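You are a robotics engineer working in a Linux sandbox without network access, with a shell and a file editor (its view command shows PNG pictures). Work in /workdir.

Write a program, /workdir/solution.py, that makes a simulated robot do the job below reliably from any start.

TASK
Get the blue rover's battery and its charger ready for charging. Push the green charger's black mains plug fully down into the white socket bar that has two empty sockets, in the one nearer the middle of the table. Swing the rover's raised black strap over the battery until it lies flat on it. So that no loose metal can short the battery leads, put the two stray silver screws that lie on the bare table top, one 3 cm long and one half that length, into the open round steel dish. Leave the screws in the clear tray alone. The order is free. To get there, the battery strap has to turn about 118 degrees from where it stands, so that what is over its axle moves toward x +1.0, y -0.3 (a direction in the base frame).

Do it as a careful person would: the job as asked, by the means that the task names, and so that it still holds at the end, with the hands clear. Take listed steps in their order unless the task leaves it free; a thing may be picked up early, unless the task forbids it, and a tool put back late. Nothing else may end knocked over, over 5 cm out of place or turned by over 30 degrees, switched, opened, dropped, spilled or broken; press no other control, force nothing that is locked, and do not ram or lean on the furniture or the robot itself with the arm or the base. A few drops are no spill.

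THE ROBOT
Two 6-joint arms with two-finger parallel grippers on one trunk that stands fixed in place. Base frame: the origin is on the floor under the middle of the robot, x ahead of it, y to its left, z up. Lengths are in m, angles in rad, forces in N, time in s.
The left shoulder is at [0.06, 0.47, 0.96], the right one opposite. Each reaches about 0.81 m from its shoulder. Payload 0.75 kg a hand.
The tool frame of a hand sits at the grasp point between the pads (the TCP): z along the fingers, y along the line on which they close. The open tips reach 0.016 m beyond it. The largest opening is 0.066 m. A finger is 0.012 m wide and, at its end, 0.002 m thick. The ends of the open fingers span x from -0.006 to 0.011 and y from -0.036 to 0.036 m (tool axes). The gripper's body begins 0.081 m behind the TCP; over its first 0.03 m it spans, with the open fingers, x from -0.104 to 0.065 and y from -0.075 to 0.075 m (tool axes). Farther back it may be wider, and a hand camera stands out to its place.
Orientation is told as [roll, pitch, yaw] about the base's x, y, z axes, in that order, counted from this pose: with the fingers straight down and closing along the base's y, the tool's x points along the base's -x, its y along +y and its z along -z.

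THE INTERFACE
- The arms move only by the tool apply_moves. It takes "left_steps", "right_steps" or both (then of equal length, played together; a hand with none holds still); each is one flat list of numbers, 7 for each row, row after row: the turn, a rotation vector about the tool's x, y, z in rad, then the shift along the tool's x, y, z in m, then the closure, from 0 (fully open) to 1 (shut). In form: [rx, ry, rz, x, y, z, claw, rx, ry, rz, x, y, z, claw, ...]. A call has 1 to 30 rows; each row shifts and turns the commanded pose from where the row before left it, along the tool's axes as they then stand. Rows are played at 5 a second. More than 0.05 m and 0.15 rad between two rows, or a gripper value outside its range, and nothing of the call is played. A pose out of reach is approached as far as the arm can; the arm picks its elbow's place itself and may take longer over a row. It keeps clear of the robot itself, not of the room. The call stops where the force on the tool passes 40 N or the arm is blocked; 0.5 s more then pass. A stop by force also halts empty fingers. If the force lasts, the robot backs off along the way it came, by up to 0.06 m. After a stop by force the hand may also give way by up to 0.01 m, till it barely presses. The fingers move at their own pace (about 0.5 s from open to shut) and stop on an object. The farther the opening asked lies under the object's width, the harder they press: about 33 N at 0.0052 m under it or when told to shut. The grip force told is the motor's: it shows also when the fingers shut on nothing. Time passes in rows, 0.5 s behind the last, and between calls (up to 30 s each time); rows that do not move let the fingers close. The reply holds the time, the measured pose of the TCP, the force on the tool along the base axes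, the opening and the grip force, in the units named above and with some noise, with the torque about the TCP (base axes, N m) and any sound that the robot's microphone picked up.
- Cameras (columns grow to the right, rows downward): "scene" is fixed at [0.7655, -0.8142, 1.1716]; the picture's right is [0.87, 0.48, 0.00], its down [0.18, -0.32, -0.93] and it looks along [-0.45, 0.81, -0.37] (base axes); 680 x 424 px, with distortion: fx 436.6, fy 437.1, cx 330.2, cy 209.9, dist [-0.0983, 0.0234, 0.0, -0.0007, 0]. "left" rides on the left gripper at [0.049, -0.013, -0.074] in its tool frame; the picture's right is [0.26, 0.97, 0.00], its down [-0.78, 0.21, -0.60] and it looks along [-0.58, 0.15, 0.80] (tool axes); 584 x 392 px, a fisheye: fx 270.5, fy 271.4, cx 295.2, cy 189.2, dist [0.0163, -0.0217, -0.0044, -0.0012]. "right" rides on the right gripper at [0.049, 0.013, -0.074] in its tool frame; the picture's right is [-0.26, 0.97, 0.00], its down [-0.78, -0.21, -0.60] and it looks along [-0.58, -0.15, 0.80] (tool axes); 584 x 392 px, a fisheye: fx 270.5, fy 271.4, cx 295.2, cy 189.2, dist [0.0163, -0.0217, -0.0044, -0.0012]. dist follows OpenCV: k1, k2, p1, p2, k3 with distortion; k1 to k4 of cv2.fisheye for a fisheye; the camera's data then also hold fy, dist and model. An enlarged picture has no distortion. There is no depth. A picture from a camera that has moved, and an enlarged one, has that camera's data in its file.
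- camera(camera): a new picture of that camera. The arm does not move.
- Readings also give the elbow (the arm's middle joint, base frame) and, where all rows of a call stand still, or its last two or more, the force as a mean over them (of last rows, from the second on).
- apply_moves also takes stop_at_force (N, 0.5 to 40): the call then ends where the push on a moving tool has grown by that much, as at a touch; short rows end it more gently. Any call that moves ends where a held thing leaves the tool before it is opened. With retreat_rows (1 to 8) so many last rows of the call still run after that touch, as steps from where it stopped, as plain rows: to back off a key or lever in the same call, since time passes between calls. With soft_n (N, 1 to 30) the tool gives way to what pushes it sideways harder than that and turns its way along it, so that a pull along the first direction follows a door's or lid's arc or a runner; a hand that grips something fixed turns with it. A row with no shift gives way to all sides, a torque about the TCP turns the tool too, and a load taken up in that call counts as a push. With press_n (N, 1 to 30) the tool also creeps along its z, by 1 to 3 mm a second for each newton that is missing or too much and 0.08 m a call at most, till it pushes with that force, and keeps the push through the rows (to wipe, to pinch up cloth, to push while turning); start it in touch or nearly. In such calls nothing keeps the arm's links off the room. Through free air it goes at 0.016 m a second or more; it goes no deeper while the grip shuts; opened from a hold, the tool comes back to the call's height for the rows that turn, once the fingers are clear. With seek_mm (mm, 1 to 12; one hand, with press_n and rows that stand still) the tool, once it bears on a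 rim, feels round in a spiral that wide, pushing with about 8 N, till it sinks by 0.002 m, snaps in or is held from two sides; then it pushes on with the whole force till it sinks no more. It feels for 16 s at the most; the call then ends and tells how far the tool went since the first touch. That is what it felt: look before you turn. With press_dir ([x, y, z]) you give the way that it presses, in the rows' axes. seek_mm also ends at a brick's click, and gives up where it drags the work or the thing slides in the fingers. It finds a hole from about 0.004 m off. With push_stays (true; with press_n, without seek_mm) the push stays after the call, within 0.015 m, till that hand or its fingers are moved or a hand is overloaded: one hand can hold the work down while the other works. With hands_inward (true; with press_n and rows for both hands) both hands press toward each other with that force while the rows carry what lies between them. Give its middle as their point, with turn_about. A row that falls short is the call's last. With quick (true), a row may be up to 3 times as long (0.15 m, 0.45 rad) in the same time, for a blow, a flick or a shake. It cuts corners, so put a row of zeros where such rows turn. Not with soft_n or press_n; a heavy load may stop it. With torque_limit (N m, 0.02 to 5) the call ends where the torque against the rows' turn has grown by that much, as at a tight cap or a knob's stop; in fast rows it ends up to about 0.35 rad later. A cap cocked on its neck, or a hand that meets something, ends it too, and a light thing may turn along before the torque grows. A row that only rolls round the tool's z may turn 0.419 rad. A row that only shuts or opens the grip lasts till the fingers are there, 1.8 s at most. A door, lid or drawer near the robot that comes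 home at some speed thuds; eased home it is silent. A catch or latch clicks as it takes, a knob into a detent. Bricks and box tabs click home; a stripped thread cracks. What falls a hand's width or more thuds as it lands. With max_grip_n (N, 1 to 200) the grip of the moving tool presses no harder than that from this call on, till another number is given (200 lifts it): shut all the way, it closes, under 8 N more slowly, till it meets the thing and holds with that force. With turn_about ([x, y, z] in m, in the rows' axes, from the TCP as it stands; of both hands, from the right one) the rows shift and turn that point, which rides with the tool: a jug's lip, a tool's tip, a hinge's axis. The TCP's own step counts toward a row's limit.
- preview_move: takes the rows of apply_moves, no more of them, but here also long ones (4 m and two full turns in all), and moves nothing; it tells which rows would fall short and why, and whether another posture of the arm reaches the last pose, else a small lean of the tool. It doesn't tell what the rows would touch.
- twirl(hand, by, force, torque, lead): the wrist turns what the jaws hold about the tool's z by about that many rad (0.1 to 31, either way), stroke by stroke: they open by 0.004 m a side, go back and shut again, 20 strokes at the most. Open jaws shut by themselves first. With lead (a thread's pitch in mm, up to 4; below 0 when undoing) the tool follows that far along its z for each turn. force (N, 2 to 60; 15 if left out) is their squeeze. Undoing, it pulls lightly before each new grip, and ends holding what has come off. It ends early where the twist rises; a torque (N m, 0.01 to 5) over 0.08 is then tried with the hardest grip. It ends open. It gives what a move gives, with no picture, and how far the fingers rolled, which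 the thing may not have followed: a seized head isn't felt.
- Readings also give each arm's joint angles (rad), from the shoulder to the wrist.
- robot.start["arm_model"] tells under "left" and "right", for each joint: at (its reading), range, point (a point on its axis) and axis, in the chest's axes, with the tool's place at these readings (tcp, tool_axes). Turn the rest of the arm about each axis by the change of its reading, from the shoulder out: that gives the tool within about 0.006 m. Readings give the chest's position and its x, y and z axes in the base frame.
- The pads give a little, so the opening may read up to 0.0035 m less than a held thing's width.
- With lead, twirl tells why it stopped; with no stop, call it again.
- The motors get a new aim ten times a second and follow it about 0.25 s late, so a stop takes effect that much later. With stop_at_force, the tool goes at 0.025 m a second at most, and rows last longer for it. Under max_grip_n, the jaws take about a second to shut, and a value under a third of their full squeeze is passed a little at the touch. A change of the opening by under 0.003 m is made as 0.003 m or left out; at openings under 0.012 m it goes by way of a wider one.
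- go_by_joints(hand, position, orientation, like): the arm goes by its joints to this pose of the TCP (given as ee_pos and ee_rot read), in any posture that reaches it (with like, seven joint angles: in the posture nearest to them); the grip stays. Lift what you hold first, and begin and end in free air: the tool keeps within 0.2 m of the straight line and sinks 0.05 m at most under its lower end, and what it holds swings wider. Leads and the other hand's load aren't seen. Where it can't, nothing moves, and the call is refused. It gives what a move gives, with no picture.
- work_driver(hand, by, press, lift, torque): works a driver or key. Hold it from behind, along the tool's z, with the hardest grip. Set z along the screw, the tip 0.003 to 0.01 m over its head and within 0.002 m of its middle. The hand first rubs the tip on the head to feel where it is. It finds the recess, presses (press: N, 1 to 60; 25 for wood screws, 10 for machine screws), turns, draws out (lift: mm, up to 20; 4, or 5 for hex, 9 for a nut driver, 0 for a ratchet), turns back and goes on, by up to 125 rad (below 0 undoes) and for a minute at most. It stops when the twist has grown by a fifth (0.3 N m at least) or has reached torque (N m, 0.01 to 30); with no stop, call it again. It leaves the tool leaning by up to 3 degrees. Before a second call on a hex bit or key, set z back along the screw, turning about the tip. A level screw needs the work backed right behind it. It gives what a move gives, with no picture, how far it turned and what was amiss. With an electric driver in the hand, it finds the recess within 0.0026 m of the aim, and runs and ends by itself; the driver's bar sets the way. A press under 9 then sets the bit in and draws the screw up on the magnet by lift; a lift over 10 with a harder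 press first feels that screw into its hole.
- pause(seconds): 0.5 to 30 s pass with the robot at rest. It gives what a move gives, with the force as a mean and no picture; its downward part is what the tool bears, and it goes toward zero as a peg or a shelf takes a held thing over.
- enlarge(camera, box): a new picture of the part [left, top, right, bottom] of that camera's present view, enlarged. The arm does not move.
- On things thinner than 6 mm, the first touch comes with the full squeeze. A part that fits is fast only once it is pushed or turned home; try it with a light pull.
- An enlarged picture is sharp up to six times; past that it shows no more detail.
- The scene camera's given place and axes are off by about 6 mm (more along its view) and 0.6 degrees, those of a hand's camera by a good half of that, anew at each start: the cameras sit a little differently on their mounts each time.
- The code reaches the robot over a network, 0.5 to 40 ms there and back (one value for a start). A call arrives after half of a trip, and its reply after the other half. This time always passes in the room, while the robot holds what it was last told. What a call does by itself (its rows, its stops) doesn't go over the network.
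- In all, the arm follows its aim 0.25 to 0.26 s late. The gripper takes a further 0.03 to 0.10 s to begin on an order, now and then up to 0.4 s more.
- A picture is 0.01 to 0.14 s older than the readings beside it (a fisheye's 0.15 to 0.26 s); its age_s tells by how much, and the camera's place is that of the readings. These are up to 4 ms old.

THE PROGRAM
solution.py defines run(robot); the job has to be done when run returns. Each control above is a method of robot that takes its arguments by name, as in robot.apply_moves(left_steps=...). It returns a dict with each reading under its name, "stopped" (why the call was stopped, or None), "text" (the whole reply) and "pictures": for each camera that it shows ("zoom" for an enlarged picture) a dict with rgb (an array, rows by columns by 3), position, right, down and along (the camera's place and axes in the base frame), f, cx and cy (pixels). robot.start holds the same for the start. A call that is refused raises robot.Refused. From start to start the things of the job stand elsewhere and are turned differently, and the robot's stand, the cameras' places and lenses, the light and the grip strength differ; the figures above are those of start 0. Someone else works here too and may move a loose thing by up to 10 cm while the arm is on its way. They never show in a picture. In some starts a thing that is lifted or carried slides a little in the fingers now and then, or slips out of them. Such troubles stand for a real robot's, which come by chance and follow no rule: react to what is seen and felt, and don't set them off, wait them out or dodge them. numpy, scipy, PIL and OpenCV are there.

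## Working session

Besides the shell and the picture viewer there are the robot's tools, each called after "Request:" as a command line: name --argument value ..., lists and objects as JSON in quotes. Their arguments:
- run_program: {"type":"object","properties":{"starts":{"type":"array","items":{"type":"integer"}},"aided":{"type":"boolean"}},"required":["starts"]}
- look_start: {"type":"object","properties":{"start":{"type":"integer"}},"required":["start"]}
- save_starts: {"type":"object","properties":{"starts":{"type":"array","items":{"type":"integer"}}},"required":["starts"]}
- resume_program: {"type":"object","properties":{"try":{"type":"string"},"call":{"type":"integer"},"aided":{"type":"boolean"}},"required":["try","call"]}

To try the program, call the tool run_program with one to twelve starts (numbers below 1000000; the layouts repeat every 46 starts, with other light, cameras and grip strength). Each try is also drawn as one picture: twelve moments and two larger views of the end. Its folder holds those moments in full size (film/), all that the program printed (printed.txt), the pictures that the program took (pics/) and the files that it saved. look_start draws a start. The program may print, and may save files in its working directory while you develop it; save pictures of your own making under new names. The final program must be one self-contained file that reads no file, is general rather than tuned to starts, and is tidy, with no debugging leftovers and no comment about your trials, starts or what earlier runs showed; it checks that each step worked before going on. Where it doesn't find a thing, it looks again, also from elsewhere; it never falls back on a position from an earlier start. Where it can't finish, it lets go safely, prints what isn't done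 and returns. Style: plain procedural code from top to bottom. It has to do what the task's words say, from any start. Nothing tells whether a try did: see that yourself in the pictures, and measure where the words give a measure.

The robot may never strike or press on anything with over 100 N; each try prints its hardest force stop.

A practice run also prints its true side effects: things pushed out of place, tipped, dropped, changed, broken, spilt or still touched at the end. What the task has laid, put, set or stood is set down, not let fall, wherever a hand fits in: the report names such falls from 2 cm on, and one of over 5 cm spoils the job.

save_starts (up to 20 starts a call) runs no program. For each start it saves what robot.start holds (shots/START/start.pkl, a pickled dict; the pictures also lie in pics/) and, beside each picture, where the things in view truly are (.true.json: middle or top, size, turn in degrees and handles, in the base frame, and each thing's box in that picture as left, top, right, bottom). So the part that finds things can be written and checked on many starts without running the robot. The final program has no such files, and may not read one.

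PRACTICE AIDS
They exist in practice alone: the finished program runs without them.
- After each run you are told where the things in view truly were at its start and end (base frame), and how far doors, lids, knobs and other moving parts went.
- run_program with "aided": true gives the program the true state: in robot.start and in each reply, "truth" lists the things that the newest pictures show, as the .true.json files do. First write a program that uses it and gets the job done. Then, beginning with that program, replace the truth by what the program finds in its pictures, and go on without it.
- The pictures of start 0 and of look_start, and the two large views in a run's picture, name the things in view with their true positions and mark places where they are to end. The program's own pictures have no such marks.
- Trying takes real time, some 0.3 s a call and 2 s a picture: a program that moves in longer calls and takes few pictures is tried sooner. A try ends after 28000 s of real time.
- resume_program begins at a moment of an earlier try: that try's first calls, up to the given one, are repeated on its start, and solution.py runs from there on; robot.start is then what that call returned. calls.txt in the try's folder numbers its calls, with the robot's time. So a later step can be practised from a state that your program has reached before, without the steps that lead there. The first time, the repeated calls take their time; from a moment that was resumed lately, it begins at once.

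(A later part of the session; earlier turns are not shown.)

```bash
cd /workdir && ls && ls src dev runs && wc -l src/* && cat dev/build.sh && cat src/a_core.py
```

```text
__pycache__
dev
pics
runs
shots
solution.py
src
start0
dev:
a.png
a0.png
a5.png
anchor.py
b.png
ba.py
ba0.txt
ba1.txt
ba2.txt
build.sh
c.png
env.py
fing.py
fing2.py
fitk.py
geo.py
lib0.py
lib1.py
m0.png
m12.png
m18.png
m24.png
m6.png
mont.py
show.sh
summ.py
t1.py
t10.py
t11.py
t12.py
t13.py
t14.py
t15.py
t16.py
t17.py
t2.py
t3.py
t4.py
t5.py
t6.py
t7.py
t8.py
t9.py
wrap.py

runs:
003_start0
005_start0
005_start1
005_start2
006_start0
006_start5
007_start0
007_start1
007_start13
007_start28
007_start3
007_start4
007_start5
007_start8
008_start0
008_start3
009_start0
009_start1
009_start13
009_start28
010_start0
010_start1
011_start0
011_start1
012_start0
013_start0
013_start1
013_start15

src:
a_core.py
b_calib.py
c_find.py
d_strap.py
e_plug.py
f_screw.py
z_test.py
z_tour.py
  382 src/a_core.py
  101 src/b_calib.py
  292 src/c_find.py
  119 src/d_strap.py
  219 src/e_plug.py
  181 src/f_screw.py
   15 src/z_test.py
   20 src/z_tour.py
 1329 total
cd /workdir && cat src/a_core.py src/b_calib.py src/c_find.py src/d_strap.py $(ls src/e_*.py src/f_*.py 2>/dev/null) src/${1:-z_test}.py dev/wrap.py > solution.py && python3 -m py_compile solution.py
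"""Plugs the charger in, clears two stray screws into the dish and folds the battery strap down.

Each arm first calibrates itself from its own camera. From then on all poses are true poses in the
base frame. A hand's pose is (tip, rot), where tip lies midway between the ends of the fingers.
"""
from itertools import product
from types import SimpleNamespace

import cv2
import numpy as np
from scipy import ndimage
from scipy.optimize import least_squares
from scipy.spatial.transform import Rotation

# The robot.
UPPER_ARM, FOREARM, WRIST_TO_TIP, TCP_TO_TIP = 0.3059, 0.3, 0.2158, 0.016
ELBOW_KINK = 0.1959
FULL_OPENING = 0.066
FINGER_CORNER = np.array([0.0078, 0.0334, 0.0003])
PAD_MIDDLE = np.array([0.0025, 0.0, 0.0])
FINGERS_DOWN = np.diag([-1.0, 1.0, -1.0])
TOOL_ON_WRIST = np.array([[0.0, 0.0, 1.0], [0.0, 1.0, 0.0], [-1.0, 0.0, 0.0]])
X, Y, UP = np.eye(3)
CLEAR_HEIGHT, FARTHEST = 0.835, 0.76

# The things: heights over the floor and sizes.
TABLE, SOCKET_FACE, DISH_RIM, BATTERY_TOP = 0.74, 0.7797, 0.763, 0.853
PIN_SPACING, PIN_LENGTH = 0.019, 0.019
PLUG_HALF, PLUG_ROUNDING = np.array([0.0177, 0.0197, 0.0118]), 0.0054
SOCKET_BAR_HALF = np.array([0.18, 0.043])
DISH_RADIUS, DISH_FLOOR = 0.0445, 0.7467
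SCREWS = {"long screw": 0.03, "short screw": 0.014}
LABEL_WHITE, LABEL_GREEN, LABEL_WIDTH = 0.08, 0.06, 0.042
HINGE_ALONG, HINGE_ACROSS = -0.01, -0.0246


class Trouble(Exception):
    """A step did not work."""


# ---------------------------------------------------------------- geometry

def turn(vector):
    return Rotation.from_rotvec(vector).as_matrix()


def turn_vector(matrix):
    return Rotation.from_matrix(matrix).as_rotvec()


def unit(v):
    return v / np.linalg.norm(v, axis=-1, keepdims=True)


def heading_of(v):
    return np.arctan2(v[1], v[0])


def along(angle):
    return np.array([np.cos(angle), np.sin(angle), 0.0])


def wrapped(angle, period=2 * np.pi):
    return (angle + period / 2) % period - period / 2


def forward(arm, q):
    """The hand's pose at six joint angles."""
    base = turn(UP * arm.side * q[0])
    upper = base @ turn(Y * (q[1] + ELBOW_KINK - np.pi / 2))
    fore = base @ turn(Y * (q[1] + q[2] - np.pi / 2))
    wrist = Rotation.from_euler("XYX", [arm.side * q[3], q[4], arm.side * q[5]]).as_matrix()
    rot = fore @ wrist @ TOOL_ON_WRIST
    return arm.shoulder + upper[:, 0] * UPPER_ARM + fore[:, 0] * FOREARM + rot[:, 2] * WRIST_TO_TIP, rot


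def inverse(arm, tip, rot):
    """The joint angles for a pose; a stretched arm where the pose is too far off."""
    wrist = tip - rot[:, 2] * WRIST_TO_TIP - arm.shoulder
    span = min(np.linalg.norm(wrist), UPPER_ARM + FOREARM - 1e-6)
    bend = np.arccos((span ** 2 - UPPER_ARM ** 2 - FOREARM ** 2) / (2 * UPPER_ARM * FOREARM))
    rise = np.arcsin(unit(wrist)[2]) + np.arctan2(FOREARM * np.sin(bend), UPPER_ARM + FOREARM * np.cos(bend))
    shoulder, elbow = np.pi / 2 - ELBOW_KINK - rise, bend + ELBOW_KINK
    fore = turn(UP * heading_of(wrist)) @ turn(Y * (shoulder + elbow - np.pi / 2))
    roll, pitch, twist = Rotation.from_matrix(fore.T @ rot @ TOOL_ON_WRIST.T).as_euler("XYX")
    return np.array([arm.side * heading_of(wrist), shoulder, elbow, arm.side * roll, pitch, arm.side * twist])


def reachable(arm, tip, rot):
    """True if the pose keeps clear of the joints' ends and of the stretched arm and wrist."""
    q = inverse(arm, tip, rot) - arm.offset
    return q[1] < 1.17 and 0.72 < q[2] < 2.7 and abs(q[3]) < 1.3 and 0.2 < q[4] < 2.05 and abs(q[5]) < 2.8


def outward(arm, point):
    return heading_of(point - arm.shoulder)


def leaning(arm, point, yaw, lean=0.0, sideways=0.0):
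    """Fingers down at this yaw, then leant so that they point away from the shoulder."""
    out = outward(arm, point)
    return turn(along(out) * sideways) @ turn(along(out - np.pi / 2) * lean) @ turn(UP * yaw) @ FINGERS_DOWN


# ---------------------------------------------------------------- moving

def new_arm(robot, name):
    side = 1 if name == "right" else -1
    start = robot.start
    arm = SimpleNamespace(robot=robot, name=name, side=side, reply=start, closure=0.0, offset=np.zeros(6),
                          heading=np.ones(6), extra_lead=np.zeros((2, 6)), in_step=False, heard="")
    arm.shoulder = np.array(start["arm_model"][name]["point"][1]) + start["chest position"]
    tip, rot = arm.sent = read_pose(arm)
    picture = start["pictures"][name]
    arm.mount = rot.T @ (picture["position"] - tip), rot.T @ picture_axes(picture)
    arm.aim = joints(arm)
    return arm


def read_pose(arm):
    """The hand's pose as the motors tell it."""
    rot = Rotation.from_euler("xyz", arm.reply[arm.name + "_ee_rot"]).as_matrix() @ FINGERS_DOWN
    return arm.reply[arm.name + "_ee_pos"] + rot[:, 2] * TCP_TO_TIP, rot


def joints(arm):
    return inverse(arm, *read_pose(arm)) + arm.offset


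def pose(arm):
    return forward(arm, joints(arm))


def opening(arm):
    return arm.reply[arm.name + "_grip_width"]


def sag_and_friction(arm, q):
    """How far each joint's command has to run ahead against its sag, and against its friction."""
    reach = np.linalg.norm((forward(arm, q)[0] - arm.shoulder)[:2]) - 0.38
    return (np.array([0, -0.0095 - 0.04 * reach, 0.002 + 0.02 * reach, 0, 0, 0]),
            np.array([0.003, 0.018 + 0.022 * reach, 0.008, 0.004, 0.004, 0.004]))


def lead(arm, q):
    sag, friction = sag_and_friction(arm, q)
    return sag + arm.heading * friction + np.where(arm.heading > 0, *arm.extra_lead)


def send(arm, poses, rest=0, **options):
    """Commands these poses in turn, then some rows of rest. False if the robot stopped on the way."""
    rows = []
    for tip, rot in poses:
        last_tip, last_rot = arm.sent
        shift = tip - last_tip - (rot - last_rot)[:, 2] * TCP_TO_TIP
        twist = turn_vector(last_rot.T @ rot)
        count = int(max(np.linalg.norm(shift) / 0.048, np.linalg.norm(twist) / 0.145)) + 1
        for k in range(count):
            rows.append([*twist / count, *(last_rot @ turn(twist * k / count)).T @ shift / count, arm.closure])
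        arm.sent = tip, rot
    rows += [[0.0] * 6 + [arm.closure]] * rest
    for first in range(0, len(rows), 30):
        steps = [float(value) for row in rows[first:first + 30] for value in row]
        arm.reply = arm.robot.apply_moves(**{arm.name + "_steps": steps}, **options)
        arm.heard += "".join(arm.reply["text"].partition("heard:")[2].splitlines()[:1])
        if arm.reply["stopped"] or "out of reach" in arm.reply["text"]:
            DBG('stop', arm.reply["text"].splitlines()[-1][:110])
            arm.aim, arm.in_step = joints(arm), False
            arm.sent = forward(arm, arm.aim - arm.offset + sag_and_friction(arm, arm.aim)[0])
            return False
    return True


def follow(arm, path, free=True, **options):
    """Leads the joints along a path. In free air it also learns how far they trail."""
    poses, driven = [], np.zeros(6)
    for q in path:
        step = q - arm.aim
        heading = np.where(np.abs(step) > 2e-4, np.sign(step), arm.heading)
        driven = np.where(heading == arm.heading, driven, 0) + np.abs(step)
        arm.heading, arm.aim = heading, q
        poses.append(forward(arm, q - arm.offset + lead(arm, q)))
    done = send(arm, poses, **options)
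    LEADLOG(arm, driven, free and done and arm.in_step)
    if done and free and arm.in_step:
        short = np.clip(arm.aim - joints(arm), -0.01, 0.01) * (driven > 0) * 0.7
        arm.extra_lead[(arm.heading < 0).astype(int), np.arange(6)] += short
        arm.extra_lead = np.clip(arm.extra_lead, -0.03, 0.03)
    return done


def eased(steps):
    """Fractions of a way of so many steps, with a slower start and end."""
    t = np.linspace(0, 1, int(steps * 1.25) + 2)[1:]
    return t - 0.4 * np.sin(2 * np.pi * t) / (2 * np.pi)


def glide(arm, tip, rot=None, step=0.03, **options):
    """Moves the fingertips along a straight line, with the wrist turning the way its joints allow."""
    start_tip, start_rot = forward(arm, arm.aim)
    rot = start_rot if rot is None else rot
    start, goal = arm.aim, inverse(arm, tip, rot)
    path = []
    for t in eased(max(np.linalg.norm(tip - start_tip) / step, np.abs(goal - start)[3:].max() / (4 * step))):
        between = forward(arm, start + (goal - start) * t)[1]
        path.append(inverse(arm, start_tip + (tip - start_tip) * t, between))
    return follow(arm, path, **options)


def swing(arm, tip, rot, step=0.035):
    """Moves joint by joint, without letting the fingertips sink below both ends of the way."""
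    start, goal = arm.aim, inverse(arm, tip, rot)
    start_tip = forward(arm, start)[0]
    path = []
    for t in eased(max(np.linalg.norm(tip - start_tip), 0.32 * np.abs(goal - start).max()) / step):
        between, turned = forward(arm, start + (goal - start) * t)
        path.append(inverse(arm, between + UP * max(min(tip[2], start_tip[2]) - between[2], 0), turned))
    return follow(arm, path)


def settle(arm, tolerance=0.001, tries=5):
    """Corrects the joints until the hand stands at its aim."""
    goal = arm.aim
    for _ in range(tries):
        now = joints(arm)
        if np.linalg.norm(pose(arm)[0] - forward(arm, goal)[0]) < tolerance and np.abs(goal - now).max() < 0.01:
            break
        arm.aim = np.where(np.abs(goal - now) > 0.0012, now, goal)
        follow(arm, [goal], rest=1)
    arm.aim = goal


def set_fingers(arm, width, **options):
    arm.closure = float(np.clip(1 - width / FULL_OPENING, 0, 1))
    send(arm, [], rest=4, **options)


def get_in_step(arm, tip, rot):
    """Goes to a pose by an absolute move in free air, after which the commanded pose is known again."""
    q = inverse(arm, tip, rot)
    tip, rot = arm.sent = forward(arm, q - arm.offset + sag_and_friction(arm, q)[0])
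    angles = Rotation.from_matrix(rot @ FINGERS_DOWN).as_euler("xyz")
    arm.reply = arm.robot.go_by_joints(hand=arm.name, position=(tip - rot[:, 2] * TCP_TO_TIP).tolist(),
                                       orientation=angles.tolist(), like=np.insert(q - arm.offset, 2, 0).tolist())
    arm.aim, arm.in_step = joints(arm), not arm.reply["stopped"]


def way_back(rot):
    """The direction in which the hand draws back from its work, scaled to rise by one."""
    return (UP - rot[:, 2]) / (1 - rot[2, 2])


def rise(arm):
    """Draws the hand back into the free air over the bench's things."""
    for _ in range(3):
        tip, rot = forward(arm, arm.aim)
        if tip[2] > CLEAR_HEIGHT - 0.01 or glide(arm, tip + way_back(rot) * (CLEAR_HEIGHT - tip[2]), step=0.012):
            break
    if not arm.in_step:
        tip, rot = pose(arm)
        get_in_step(arm, tip + way_back(rot) * 0.01, rot)


def travel(arm, tip, rot):
    """Goes to a pose by way of the free air, and more slowly if the joints' friction sets off a stop."""
    above = tip + way_back(rot) * max(CLEAR_HEIGHT - tip[2], 0)
    for step in (0.035, 0.018, 0.01):
        rise(arm)
        if swing(arm, above, rot, step) and (tip[2] >= above[2] or glide(arm, tip, rot, step=step / 3)):
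            return
    raise Trouble("the arm was stopped on its way")


# ---------------------------------------------------------------- looking

def picture_axes(picture):
    return Rotation.from_matrix(np.transpose([picture["right"], picture["down"], picture["along"]])).as_matrix()


def place_camera(arm, shot):
    """Gives a shot the camera's place and axes, from the joint readings that it was taken at."""
    shot.hand = tip, rot = forward(arm, shot.readings + arm.offset)
    shot.eye, shot.axes = tip + rot @ arm.mount[0], rot @ arm.mount[1]
    return shot


def as_shot(arm, picture):
    shot = SimpleNamespace(rgb=picture["rgb"], focal=np.array([picture["f"], picture.get("fy", picture["f"])]),
                           centre=np.array([picture["cx"], picture["cy"]]), dist=picture.get("dist"),
                           readings=inverse(arm, *read_pose(arm)), opening=opening(arm))
    return place_camera(arm, shot)


def look(arm):
    """A whole picture of the hand's camera, once the arm is at rest."""
    arm.reply = arm.robot.pause(seconds=0.5)
    return as_shot(arm, arm.robot.camera(camera=arm.name)["pictures"][arm.name])


def zoom(arm, point, radius):
    """An enlarged picture of what lies within radius of a point, once the arm is at rest."""
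    arm.reply = arm.robot.pause(seconds=0.5)
    whole = as_shot(arm, arm.robot.start["pictures"][arm.name])
    size = np.array(whole.rgb.shape[1::-1])
    half = np.clip(whole.focal[0] * np.arctan(radius / np.linalg.norm(point - whole.eye)), 30, 150)
    middle = np.clip(project(whole, point), half, size - half)
    box = [int(value) for value in (*middle - half, *middle + half)]
    return as_shot(arm, arm.robot.enlarge(camera=arm.name, box=box)["pictures"]["zoom"])


def fisheye_radius(shot, angle):
    return angle * np.polyval([*shot.dist[::-1], 1], angle ** 2)


def to_pixels(shot, local):
    """Pixels of points given in the camera's own axes."""
    if shot.dist is None:
        return local[..., :2] / np.maximum(local[..., 2:], 1e-6) * shot.focal + shot.centre
    off_axis = np.linalg.norm(local[..., :2], axis=-1, keepdims=True) + 1e-12
    angle = np.minimum(np.arctan2(off_axis, local[..., 2:]), 1.3)
    return local[..., :2] / off_axis * fisheye_radius(shot, angle) * shot.focal + shot.centre


def project(shot, points):
    return to_pixels(shot, (points - shot.eye) @ shot.axes)


def local_rays(shot, pixels):
    flat = (pixels - shot.centre) / shot.focal
    if shot.dist is not None:
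        radius = np.linalg.norm(flat, axis=-1, keepdims=True) + 1e-12
        angles = np.linspace(0, 1.3, 400)
        flat = flat / radius * np.tan(np.interp(radius, fisheye_radius(shot, angles), angles))
    return unit(np.concatenate([flat, np.ones_like(flat[..., :1])], axis=-1))


def on_level(shot, pixels, height):
    """Where the pixels' rays meet a level plane."""
    rays = local_rays(shot, pixels) @ shot.axes.T
    return shot.eye + rays * (height - shot.eye[2]) / np.minimum(rays[..., 2:], -1e-3)


def level_grid(middle, half, cell):
    """Points of a level square, laid out like a picture with x to the right and y downward."""
    offsets = np.arange(-round(half / cell), round(half / cell) + 1) * cell
    return middle + offsets[None, :, None] * X + offsets[:, None, None] * Y


def sample(image, pixels, method=cv2.INTER_LINEAR):
    pixels = pixels.astype(np.float32)
    return cv2.remap(image, pixels[..., 0], pixels[..., 1], method)


def shown(shot, points):
    """Which of these points lie in the picture, clear of the fingers."""
    local = (points - shot.eye) @ shot.axes
    pixels = to_pixels(shot, local)
    inside = np.all((pixels > 1) & (pixels < np.array(shot.rgb.shape[1::-1]) - 2), axis=-1) & (unit(local)[..., 2] > 0.55)
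    tip, rot = shot.hand
    eye, rays = (shot.eye - tip) @ rot, (points - shot.eye) @ rot
    at_tips = eye - rays * eye[2] / np.maximum(rays[..., 2:], 1e-6)
    outside = np.abs(at_tips[..., 1]) - shot.opening / 2
    at_pad = eye + rays * (np.sign(rays[..., 1:2]) * (shot.opening / 2 - 0.002) - eye[1]) / (rays[..., 1:2] + 1e-12)
    return inside & ((outside < -0.002) | (at_tips[..., 0] > 0.01 - 0.2 * outside)
                     | (at_pad[..., 0] < 0.35 * at_pad[..., 2] - 0.005))


def from_above(shot, grid):
    """A picture laid onto a level grid, and where that shows the grid from steeply enough."""
    return sample(shot.rgb, project(shot, grid)), shown(shot, grid) & (unit(grid - shot.eye)[..., 2] < -0.5)


def stance(arm, point, distance, twist=0.0, sideways=0.0):
    """The most upright pose from which the camera sees a point, clear of the fingers, at this distance."""
    sight = arm.mount[1] @ unit(np.array([0.0, -0.33, 1.0]))
    for lean in np.arange(-0.15, 1.1, 0.05):
        rot = leaning(arm, point, outward(arm, point) + twist, lean, sideways)
        tip = point - rot @ (sight * distance + arm.mount[0])
        tip = tip + rot @ sight * max(CLEAR_HEIGHT - tip[2], 0) / min(rot[2] @ sight, -0.3)
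        if reachable(arm, tip, rot):
            return tip, rot
    return None
```

```bash
cd /workdir && cat src/f_screw.py && cat src/z_test.py && cat dev/wrap.py
```

```text
# ---------------------------------------------------------------- the screws

SCREW_OPENING = 0.013


def locate_dish(arm, shots, middle):
    """The centre of the dish's rim, from these pictures or else from new ones."""
    for twist_sign in (1, -1, 1):
        dish = find_dish(shots, middle, 0.17)
        if dish is not None:
            return dish
        shots = tour(arm, RIGHT_TOUR, twist_sign)
    raise Trouble("the dish was not found")


def locate_screw(arm, candidates, wanted, dish):
    """Has a close look at one candidate after the other, till one is a screw that is still wanted."""
    while candidates:
        place = candidates.pop(0)
        if within_reach(arm, place) and np.linalg.norm((place - dish)[:2]) > DISH_RADIUS - 0.004:
            shots = close_looks(arm, place, 0.042, 0.19)
            screw = find_screw(shots, place, 0.012) if len(shots) > 1 else None
            if screw is not None and screw.name in wanted:
                return screw
    return None


def high_edges(socket, dish):
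    """Points along the upper edges of the socket bar and the dish, which the fingers have to miss."""
    steps = np.linspace(-1, 1, 73)[:, None]
    sides = [socket.centre + socket.row * SOCKET_BAR_HALF[0] * steps + np.cross(UP, socket.row) * SOCKET_BAR_HALF[1] * side
             for side in (-1, 1)]
    return np.vstack(sides + [dish + DISH_RADIUS * along(np.pi * step) for step in steps[:, 0]])


def finger_overlap(tip, rot, points):
    """How deep the points reach into the wedge of the slightly opened fingers."""
    x, y, z = ((points - tip) @ rot - PAD_MIDDLE).T
    return np.max(np.min([0.008 - 0.3 * z - np.abs(x), SCREW_OPENING / 2 + 0.004 - 0.45 * z - np.abs(y), -z], axis=0))


def plan_screw(arm, screw, edges, bias):
    """The hand's pose for a screw: as upright as the arm's reach and the things around allow."""
    axis, out = along(screw.yaw), outward(arm, screw.centre)
    held = screw.centre + axis * SCREWS[screw.name] * 0.1
    plans = []
    for lean, sideways, flip in product(np.arange(-9, 18) * 0.05, np.arange(-4, 5) * 0.1, (1, -1)):
        fingers = unit(along(out) * np.tan(lean) + along(out + np.pi / 2) * np.tan(sideways) - UP)
        closing = unit(np.cross(fingers, axis)) * flip
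        rot = np.column_stack([np.cross(closing, fingers), closing, fingers])
        low_corner = PAD_MIDDLE + X * np.clip(-0.014 * rot[2, 0], -0.0035, 0.0035)
        tip = held - rot @ (low_corner - UP * 0.002)
        cost = (np.hypot(lean, sideways) + abs(fingers @ np.cross(UP, axis) - bias)
                + 150 * max(finger_overlap(tip, rot, edges), 0) + 0.1 * rot[:, 0] @ along(out))
        plans.append((cost, tip, rot))
    for _, tip, rot in sorted(plans, key=lambda plan: plan[0]):
        if all(reachable(arm, point, rot) for point in (tip, tip + way_back(rot) * 0.09)):
            return tip, rot
    raise Trouble(f"the {screw.name} lies out of reach")


def touch_table(arm, tip):
    """Lowers the fingertips in small steps, till they stay behind their aim because they are on the table."""
    rot = forward(arm, arm.aim)[1]
    way = -UP - 0.15 * along(outward(arm, tip))
    corners = PAD_MIDDLE + [[x, y * (opening(arm) / 2 + 0.002), 0] for x in (-0.0055, 0.0055) for y in (-1, 1)]
    tip = tip * [1, 1, 0] + UP * (TABLE - np.min(corners @ rot[2]))
    glide(arm, tip - way * 0.014, step=0.008)
    settle(arm)
    glide(arm, tip - way * 0.006, step=0.003)
    trail = pose(arm)[0] - forward(arm, arm.aim)[0]
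    STATE(arm, 'over screw')
    for depth in np.arange(-0.002, 0.0101, 0.002):
        free = glide(arm, tip + way * depth - trail * [1, 1, 0], step=0.003, free=False)
        STATE(arm, 'touch %.1f' % ((pose(arm)[0] - tip)[2] * 1000))
        if not free or (pose(arm)[0] - forward(arm, arm.aim)[0] - trail)[2] > 0.0028:
            break
    return way


def take_screw(arm, screw, edges, bias):
    """Sets the fingertips on the table on either side of the screw, after a last look at it, and shuts them."""
    tip, rot = plan_screw(arm, screw, edges, bias)
    DBG('lean', np.degrees(np.arcsin(rot[2, :2])).round(), inverse(arm, tip, rot).round(2))
    travel(arm, tip + way_back(rot) * 0.04, rot)
    settle(arm, 0.002)
    again = find_screw([zoom(arm, screw.centre, 0.032)], screw.centre, 0.008)
    if again is None or again.name != screw.name or abs(wrapped(again.yaw - screw.yaw, np.pi)) > 0.3:
        raise Trouble(f"the {screw.name} was not where it had been seen")
    tip = tip + (again.centre - screw.centre) / 2
    set_fingers(arm, SCREW_OPENING)
    way = touch_table(arm, tip)
    SCENE(arm, tip, screw.name)
    arm.closure = 1.0
    glide(arm, forward(arm, arm.aim)[0] + way * 0.005 * abs(rot[2, 1]), step=0.001, free=False, rest=4, max_grip_n=6)
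    STATE(arm, 'soft')
    set_fingers(arm, 0.0, max_grip_n=200)
    STATE(arm, 'shut %.1f' % ((pose(arm)[0] - tip)[2] * 1000))
    SCENE(arm, tip, screw.name)
    glide(arm, tip + way_back(rot) * 0.042, step=0.006)
    STATE(arm, 'lifted')
    if not holds_screw(arm):
        raise Trouble(f"the {screw.name} was not gripped")


def holds_screw(arm):
    return arm.closure == 1 and 0.0007 < opening(arm) < 0.008


def carry_screw(arm, tip, rot, step):
    for pace in (1, 0.5):
        free = swing(arm, tip, rot, step * pace)
        if not holds_screw(arm):
            raise Trouble("a screw slipped from the fingers")
        if free:
            return


def pose_in_dish(arm, dish, rot):
    """The hand's pose low in the dish, with the held screw as level as the arm's reach allows."""
    out = outward(arm, dish)
    rot = turn(UP * (out - outward(arm, pose(arm)[0]))) @ rot
    for lean in np.arange(0, 1.3, 0.05):
        leant = turn(along(out - np.pi / 2) * lean) @ rot
        tip = dish * [1, 1, 0] + UP * (DISH_FLOOR + 0.008) - leant @ PAD_MIDDLE
        if reachable(arm, tip, leant) and reachable(arm, tip + UP * 0.035, leant):
            return tip, leant
    raise Trouble("the dish stands out of reach")


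def put_in_dish(arm, dish):
    """Carries the held screw over the dish, makes sure of the dish, and lets the screw go just over its floor."""
    for _ in range(5):
        tip, rot = pose_in_dish(arm, dish, forward(arm, arm.aim)[1])
        carry_screw(arm, tip + UP * 0.028, rot, 0.015)
        shot = look(arm)
        KEEP('overdish', shot, dish)
        seen = find_dish([shot], dish, 0.12)
        if seen is not None and np.linalg.norm(seen - dish) < 0.008:
            break
        dish = locate_dish(arm, tour(arm, circle(dish)), dish) if seen is None else seen
    else:
        raise Trouble("the dish was not found")
    carry_screw(arm, tip, rot, 0.005)
    STATE(arm, 'in dish')
    set_fingers(arm, SCREW_OPENING)
    glide(arm, tip + UP * 0.028, step=0.008)
    let_go(arm)
    KEEP('indish', close_looks(arm, dish - UP * 0.015, 0.05, 0.19, AROUND[:2]), dish)
    return dish


def clear_screws(arm, socket):
    wanted, candidates, dish = set(SCREWS), [], np.array([0.58, -0.24, DISH_RIM])
    tours = failures = 0
    while wanted and failures < 10:
        screw = locate_screw(arm, candidates, wanted, dish)
        if screw is None:
            if tours == 3:
                break
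            shots = tour(arm, RIGHT_TOUR, (-1) ** tours, enlarged=True)
            dish = locate_dish(arm, shots, dish)
            candidates = screw_candidates(shots)[:10]
            KEEP('tiles', shots, dish)
            tours += 1
            continue
        try:
            take_screw(arm, screw, high_edges(socket, dish), (0, 0, 0.2, -0.2)[failures % 4])
            dish = put_in_dish(arm, dish)
            wanted.remove(screw.name)
        except Trouble as trouble:
            DBG('TROUBLE', trouble)
            failures += 1
            last_place = pose(arm)[0]
            let_go(arm)
            shots = tour(arm, circle(last_place), enlarged=True)
            candidates = screw_candidates(shots)[:4] + candidates
    if wanted:
        raise Trouble(" and ".join(f"the {name}" for name in sorted(wanted)) + " could not be put into the dish")


def run(robot):
    left, right = new_arm(robot, "left"), new_arm(robot, "right")
    rise(left); rise(right)
    park(left)
    shots = calibrated_tour(right, RIGHT_TOUR)
    socket = locate_socket(right, shots)
    KEEP('tour', shots, right, socket)
    for step in (lambda: plug_in(right, shots, socket), lambda: clear_screws(right, socket)):
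        try:
            step()
        except Trouble as t:
            print('NOT DONE', t)
    park(right)


_inner_run = run
_KEPT = []
_LOUD = ('TROUBLE',)
def DBG(*a):
    line = ' '.join(str(np.round(v, 4) if isinstance(v, (np.ndarray, float, np.floating)) else v) for v in a)
    open('dbg.txt', 'a').write('%d %s\n' % (len(CALLS), line))
    if a[0] in _LOUD: print(len(CALLS), line)
def STATE(arm, tag):
    tip, rot = pose(arm)
    DBG(tag, 'tip', (tip * 1000).round(1), 'err', ((tip - forward(arm, arm.aim)[0]) * 1000).round(1), 'F', arm.reply[arm.name + '_wrist_force'], 'w', opening(arm), arm.reply['stopped'])
def SCENE(arm, point, name):
    if 'truth' not in arm.robot.start: return
    p = arm.robot.start['pictures']['scene']
    l = (point - p['position']) @ picture_axes(p)
    u, v = l[:2] / l[2] * p['f'] + [p['cx'], p['cy']]
    v = min(v - 15, 380)
    arm.robot.enlarge(camera='scene', box=[int(u - 60), int(v - 40), int(u + 60), int(v + 40)])
    t = TRUTH.get(name)
    if t: DBG('   true', name, t['centre'], t['yaw'], t['tilt'])
def KEEP(tag, *a):
    import copy
    def strip(v):
        if isinstance(v, SimpleNamespace) and hasattr(v, 'robot'):
            return SimpleNamespace(**{k: copy.deepcopy(x) for k, x in vars(v).items() if k not in ('robot', 'reply')})
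        return v
    _KEPT.append((tag, len(CALLS), *map(strip, a)))
_LEAD = []
def LEADLOG(arm, driven, free):
    _LEAD.append((arm.name, len(CALLS), arm.aim.copy(), arm.heading.copy(), driven.copy(), lead(arm, arm.aim), joints(arm), arm.offset.copy(), free))
def run(robot):
    import pickle
    np.set_printoptions(suppress=True, linewidth=200)
    log = []
    class Tap:
        start = robot.start
        Refused = robot.Refused
        truth = {t['name']: t for t in robot.start.get('truth', [])}
        def __getattr__(self, name):
            def call(**k):
                r = getattr(robot, name)(**k)
                for t in r.get('truth', []) or []: Tap.truth[t['name']] = t
                log.append((name, k, {a: b for a, b in r.items() if a != 'pictures'}))
                return r
            return call
    global CALLS, TRUTH
    CALLS = log
    TRUTH = Tap.truth
    try:
        _inner_run(Tap())
    finally:
        pickle.dump((robot.start, log, Tap.truth, _KEPT, _LEAD), open('calls.pkl', 'wb'))
```

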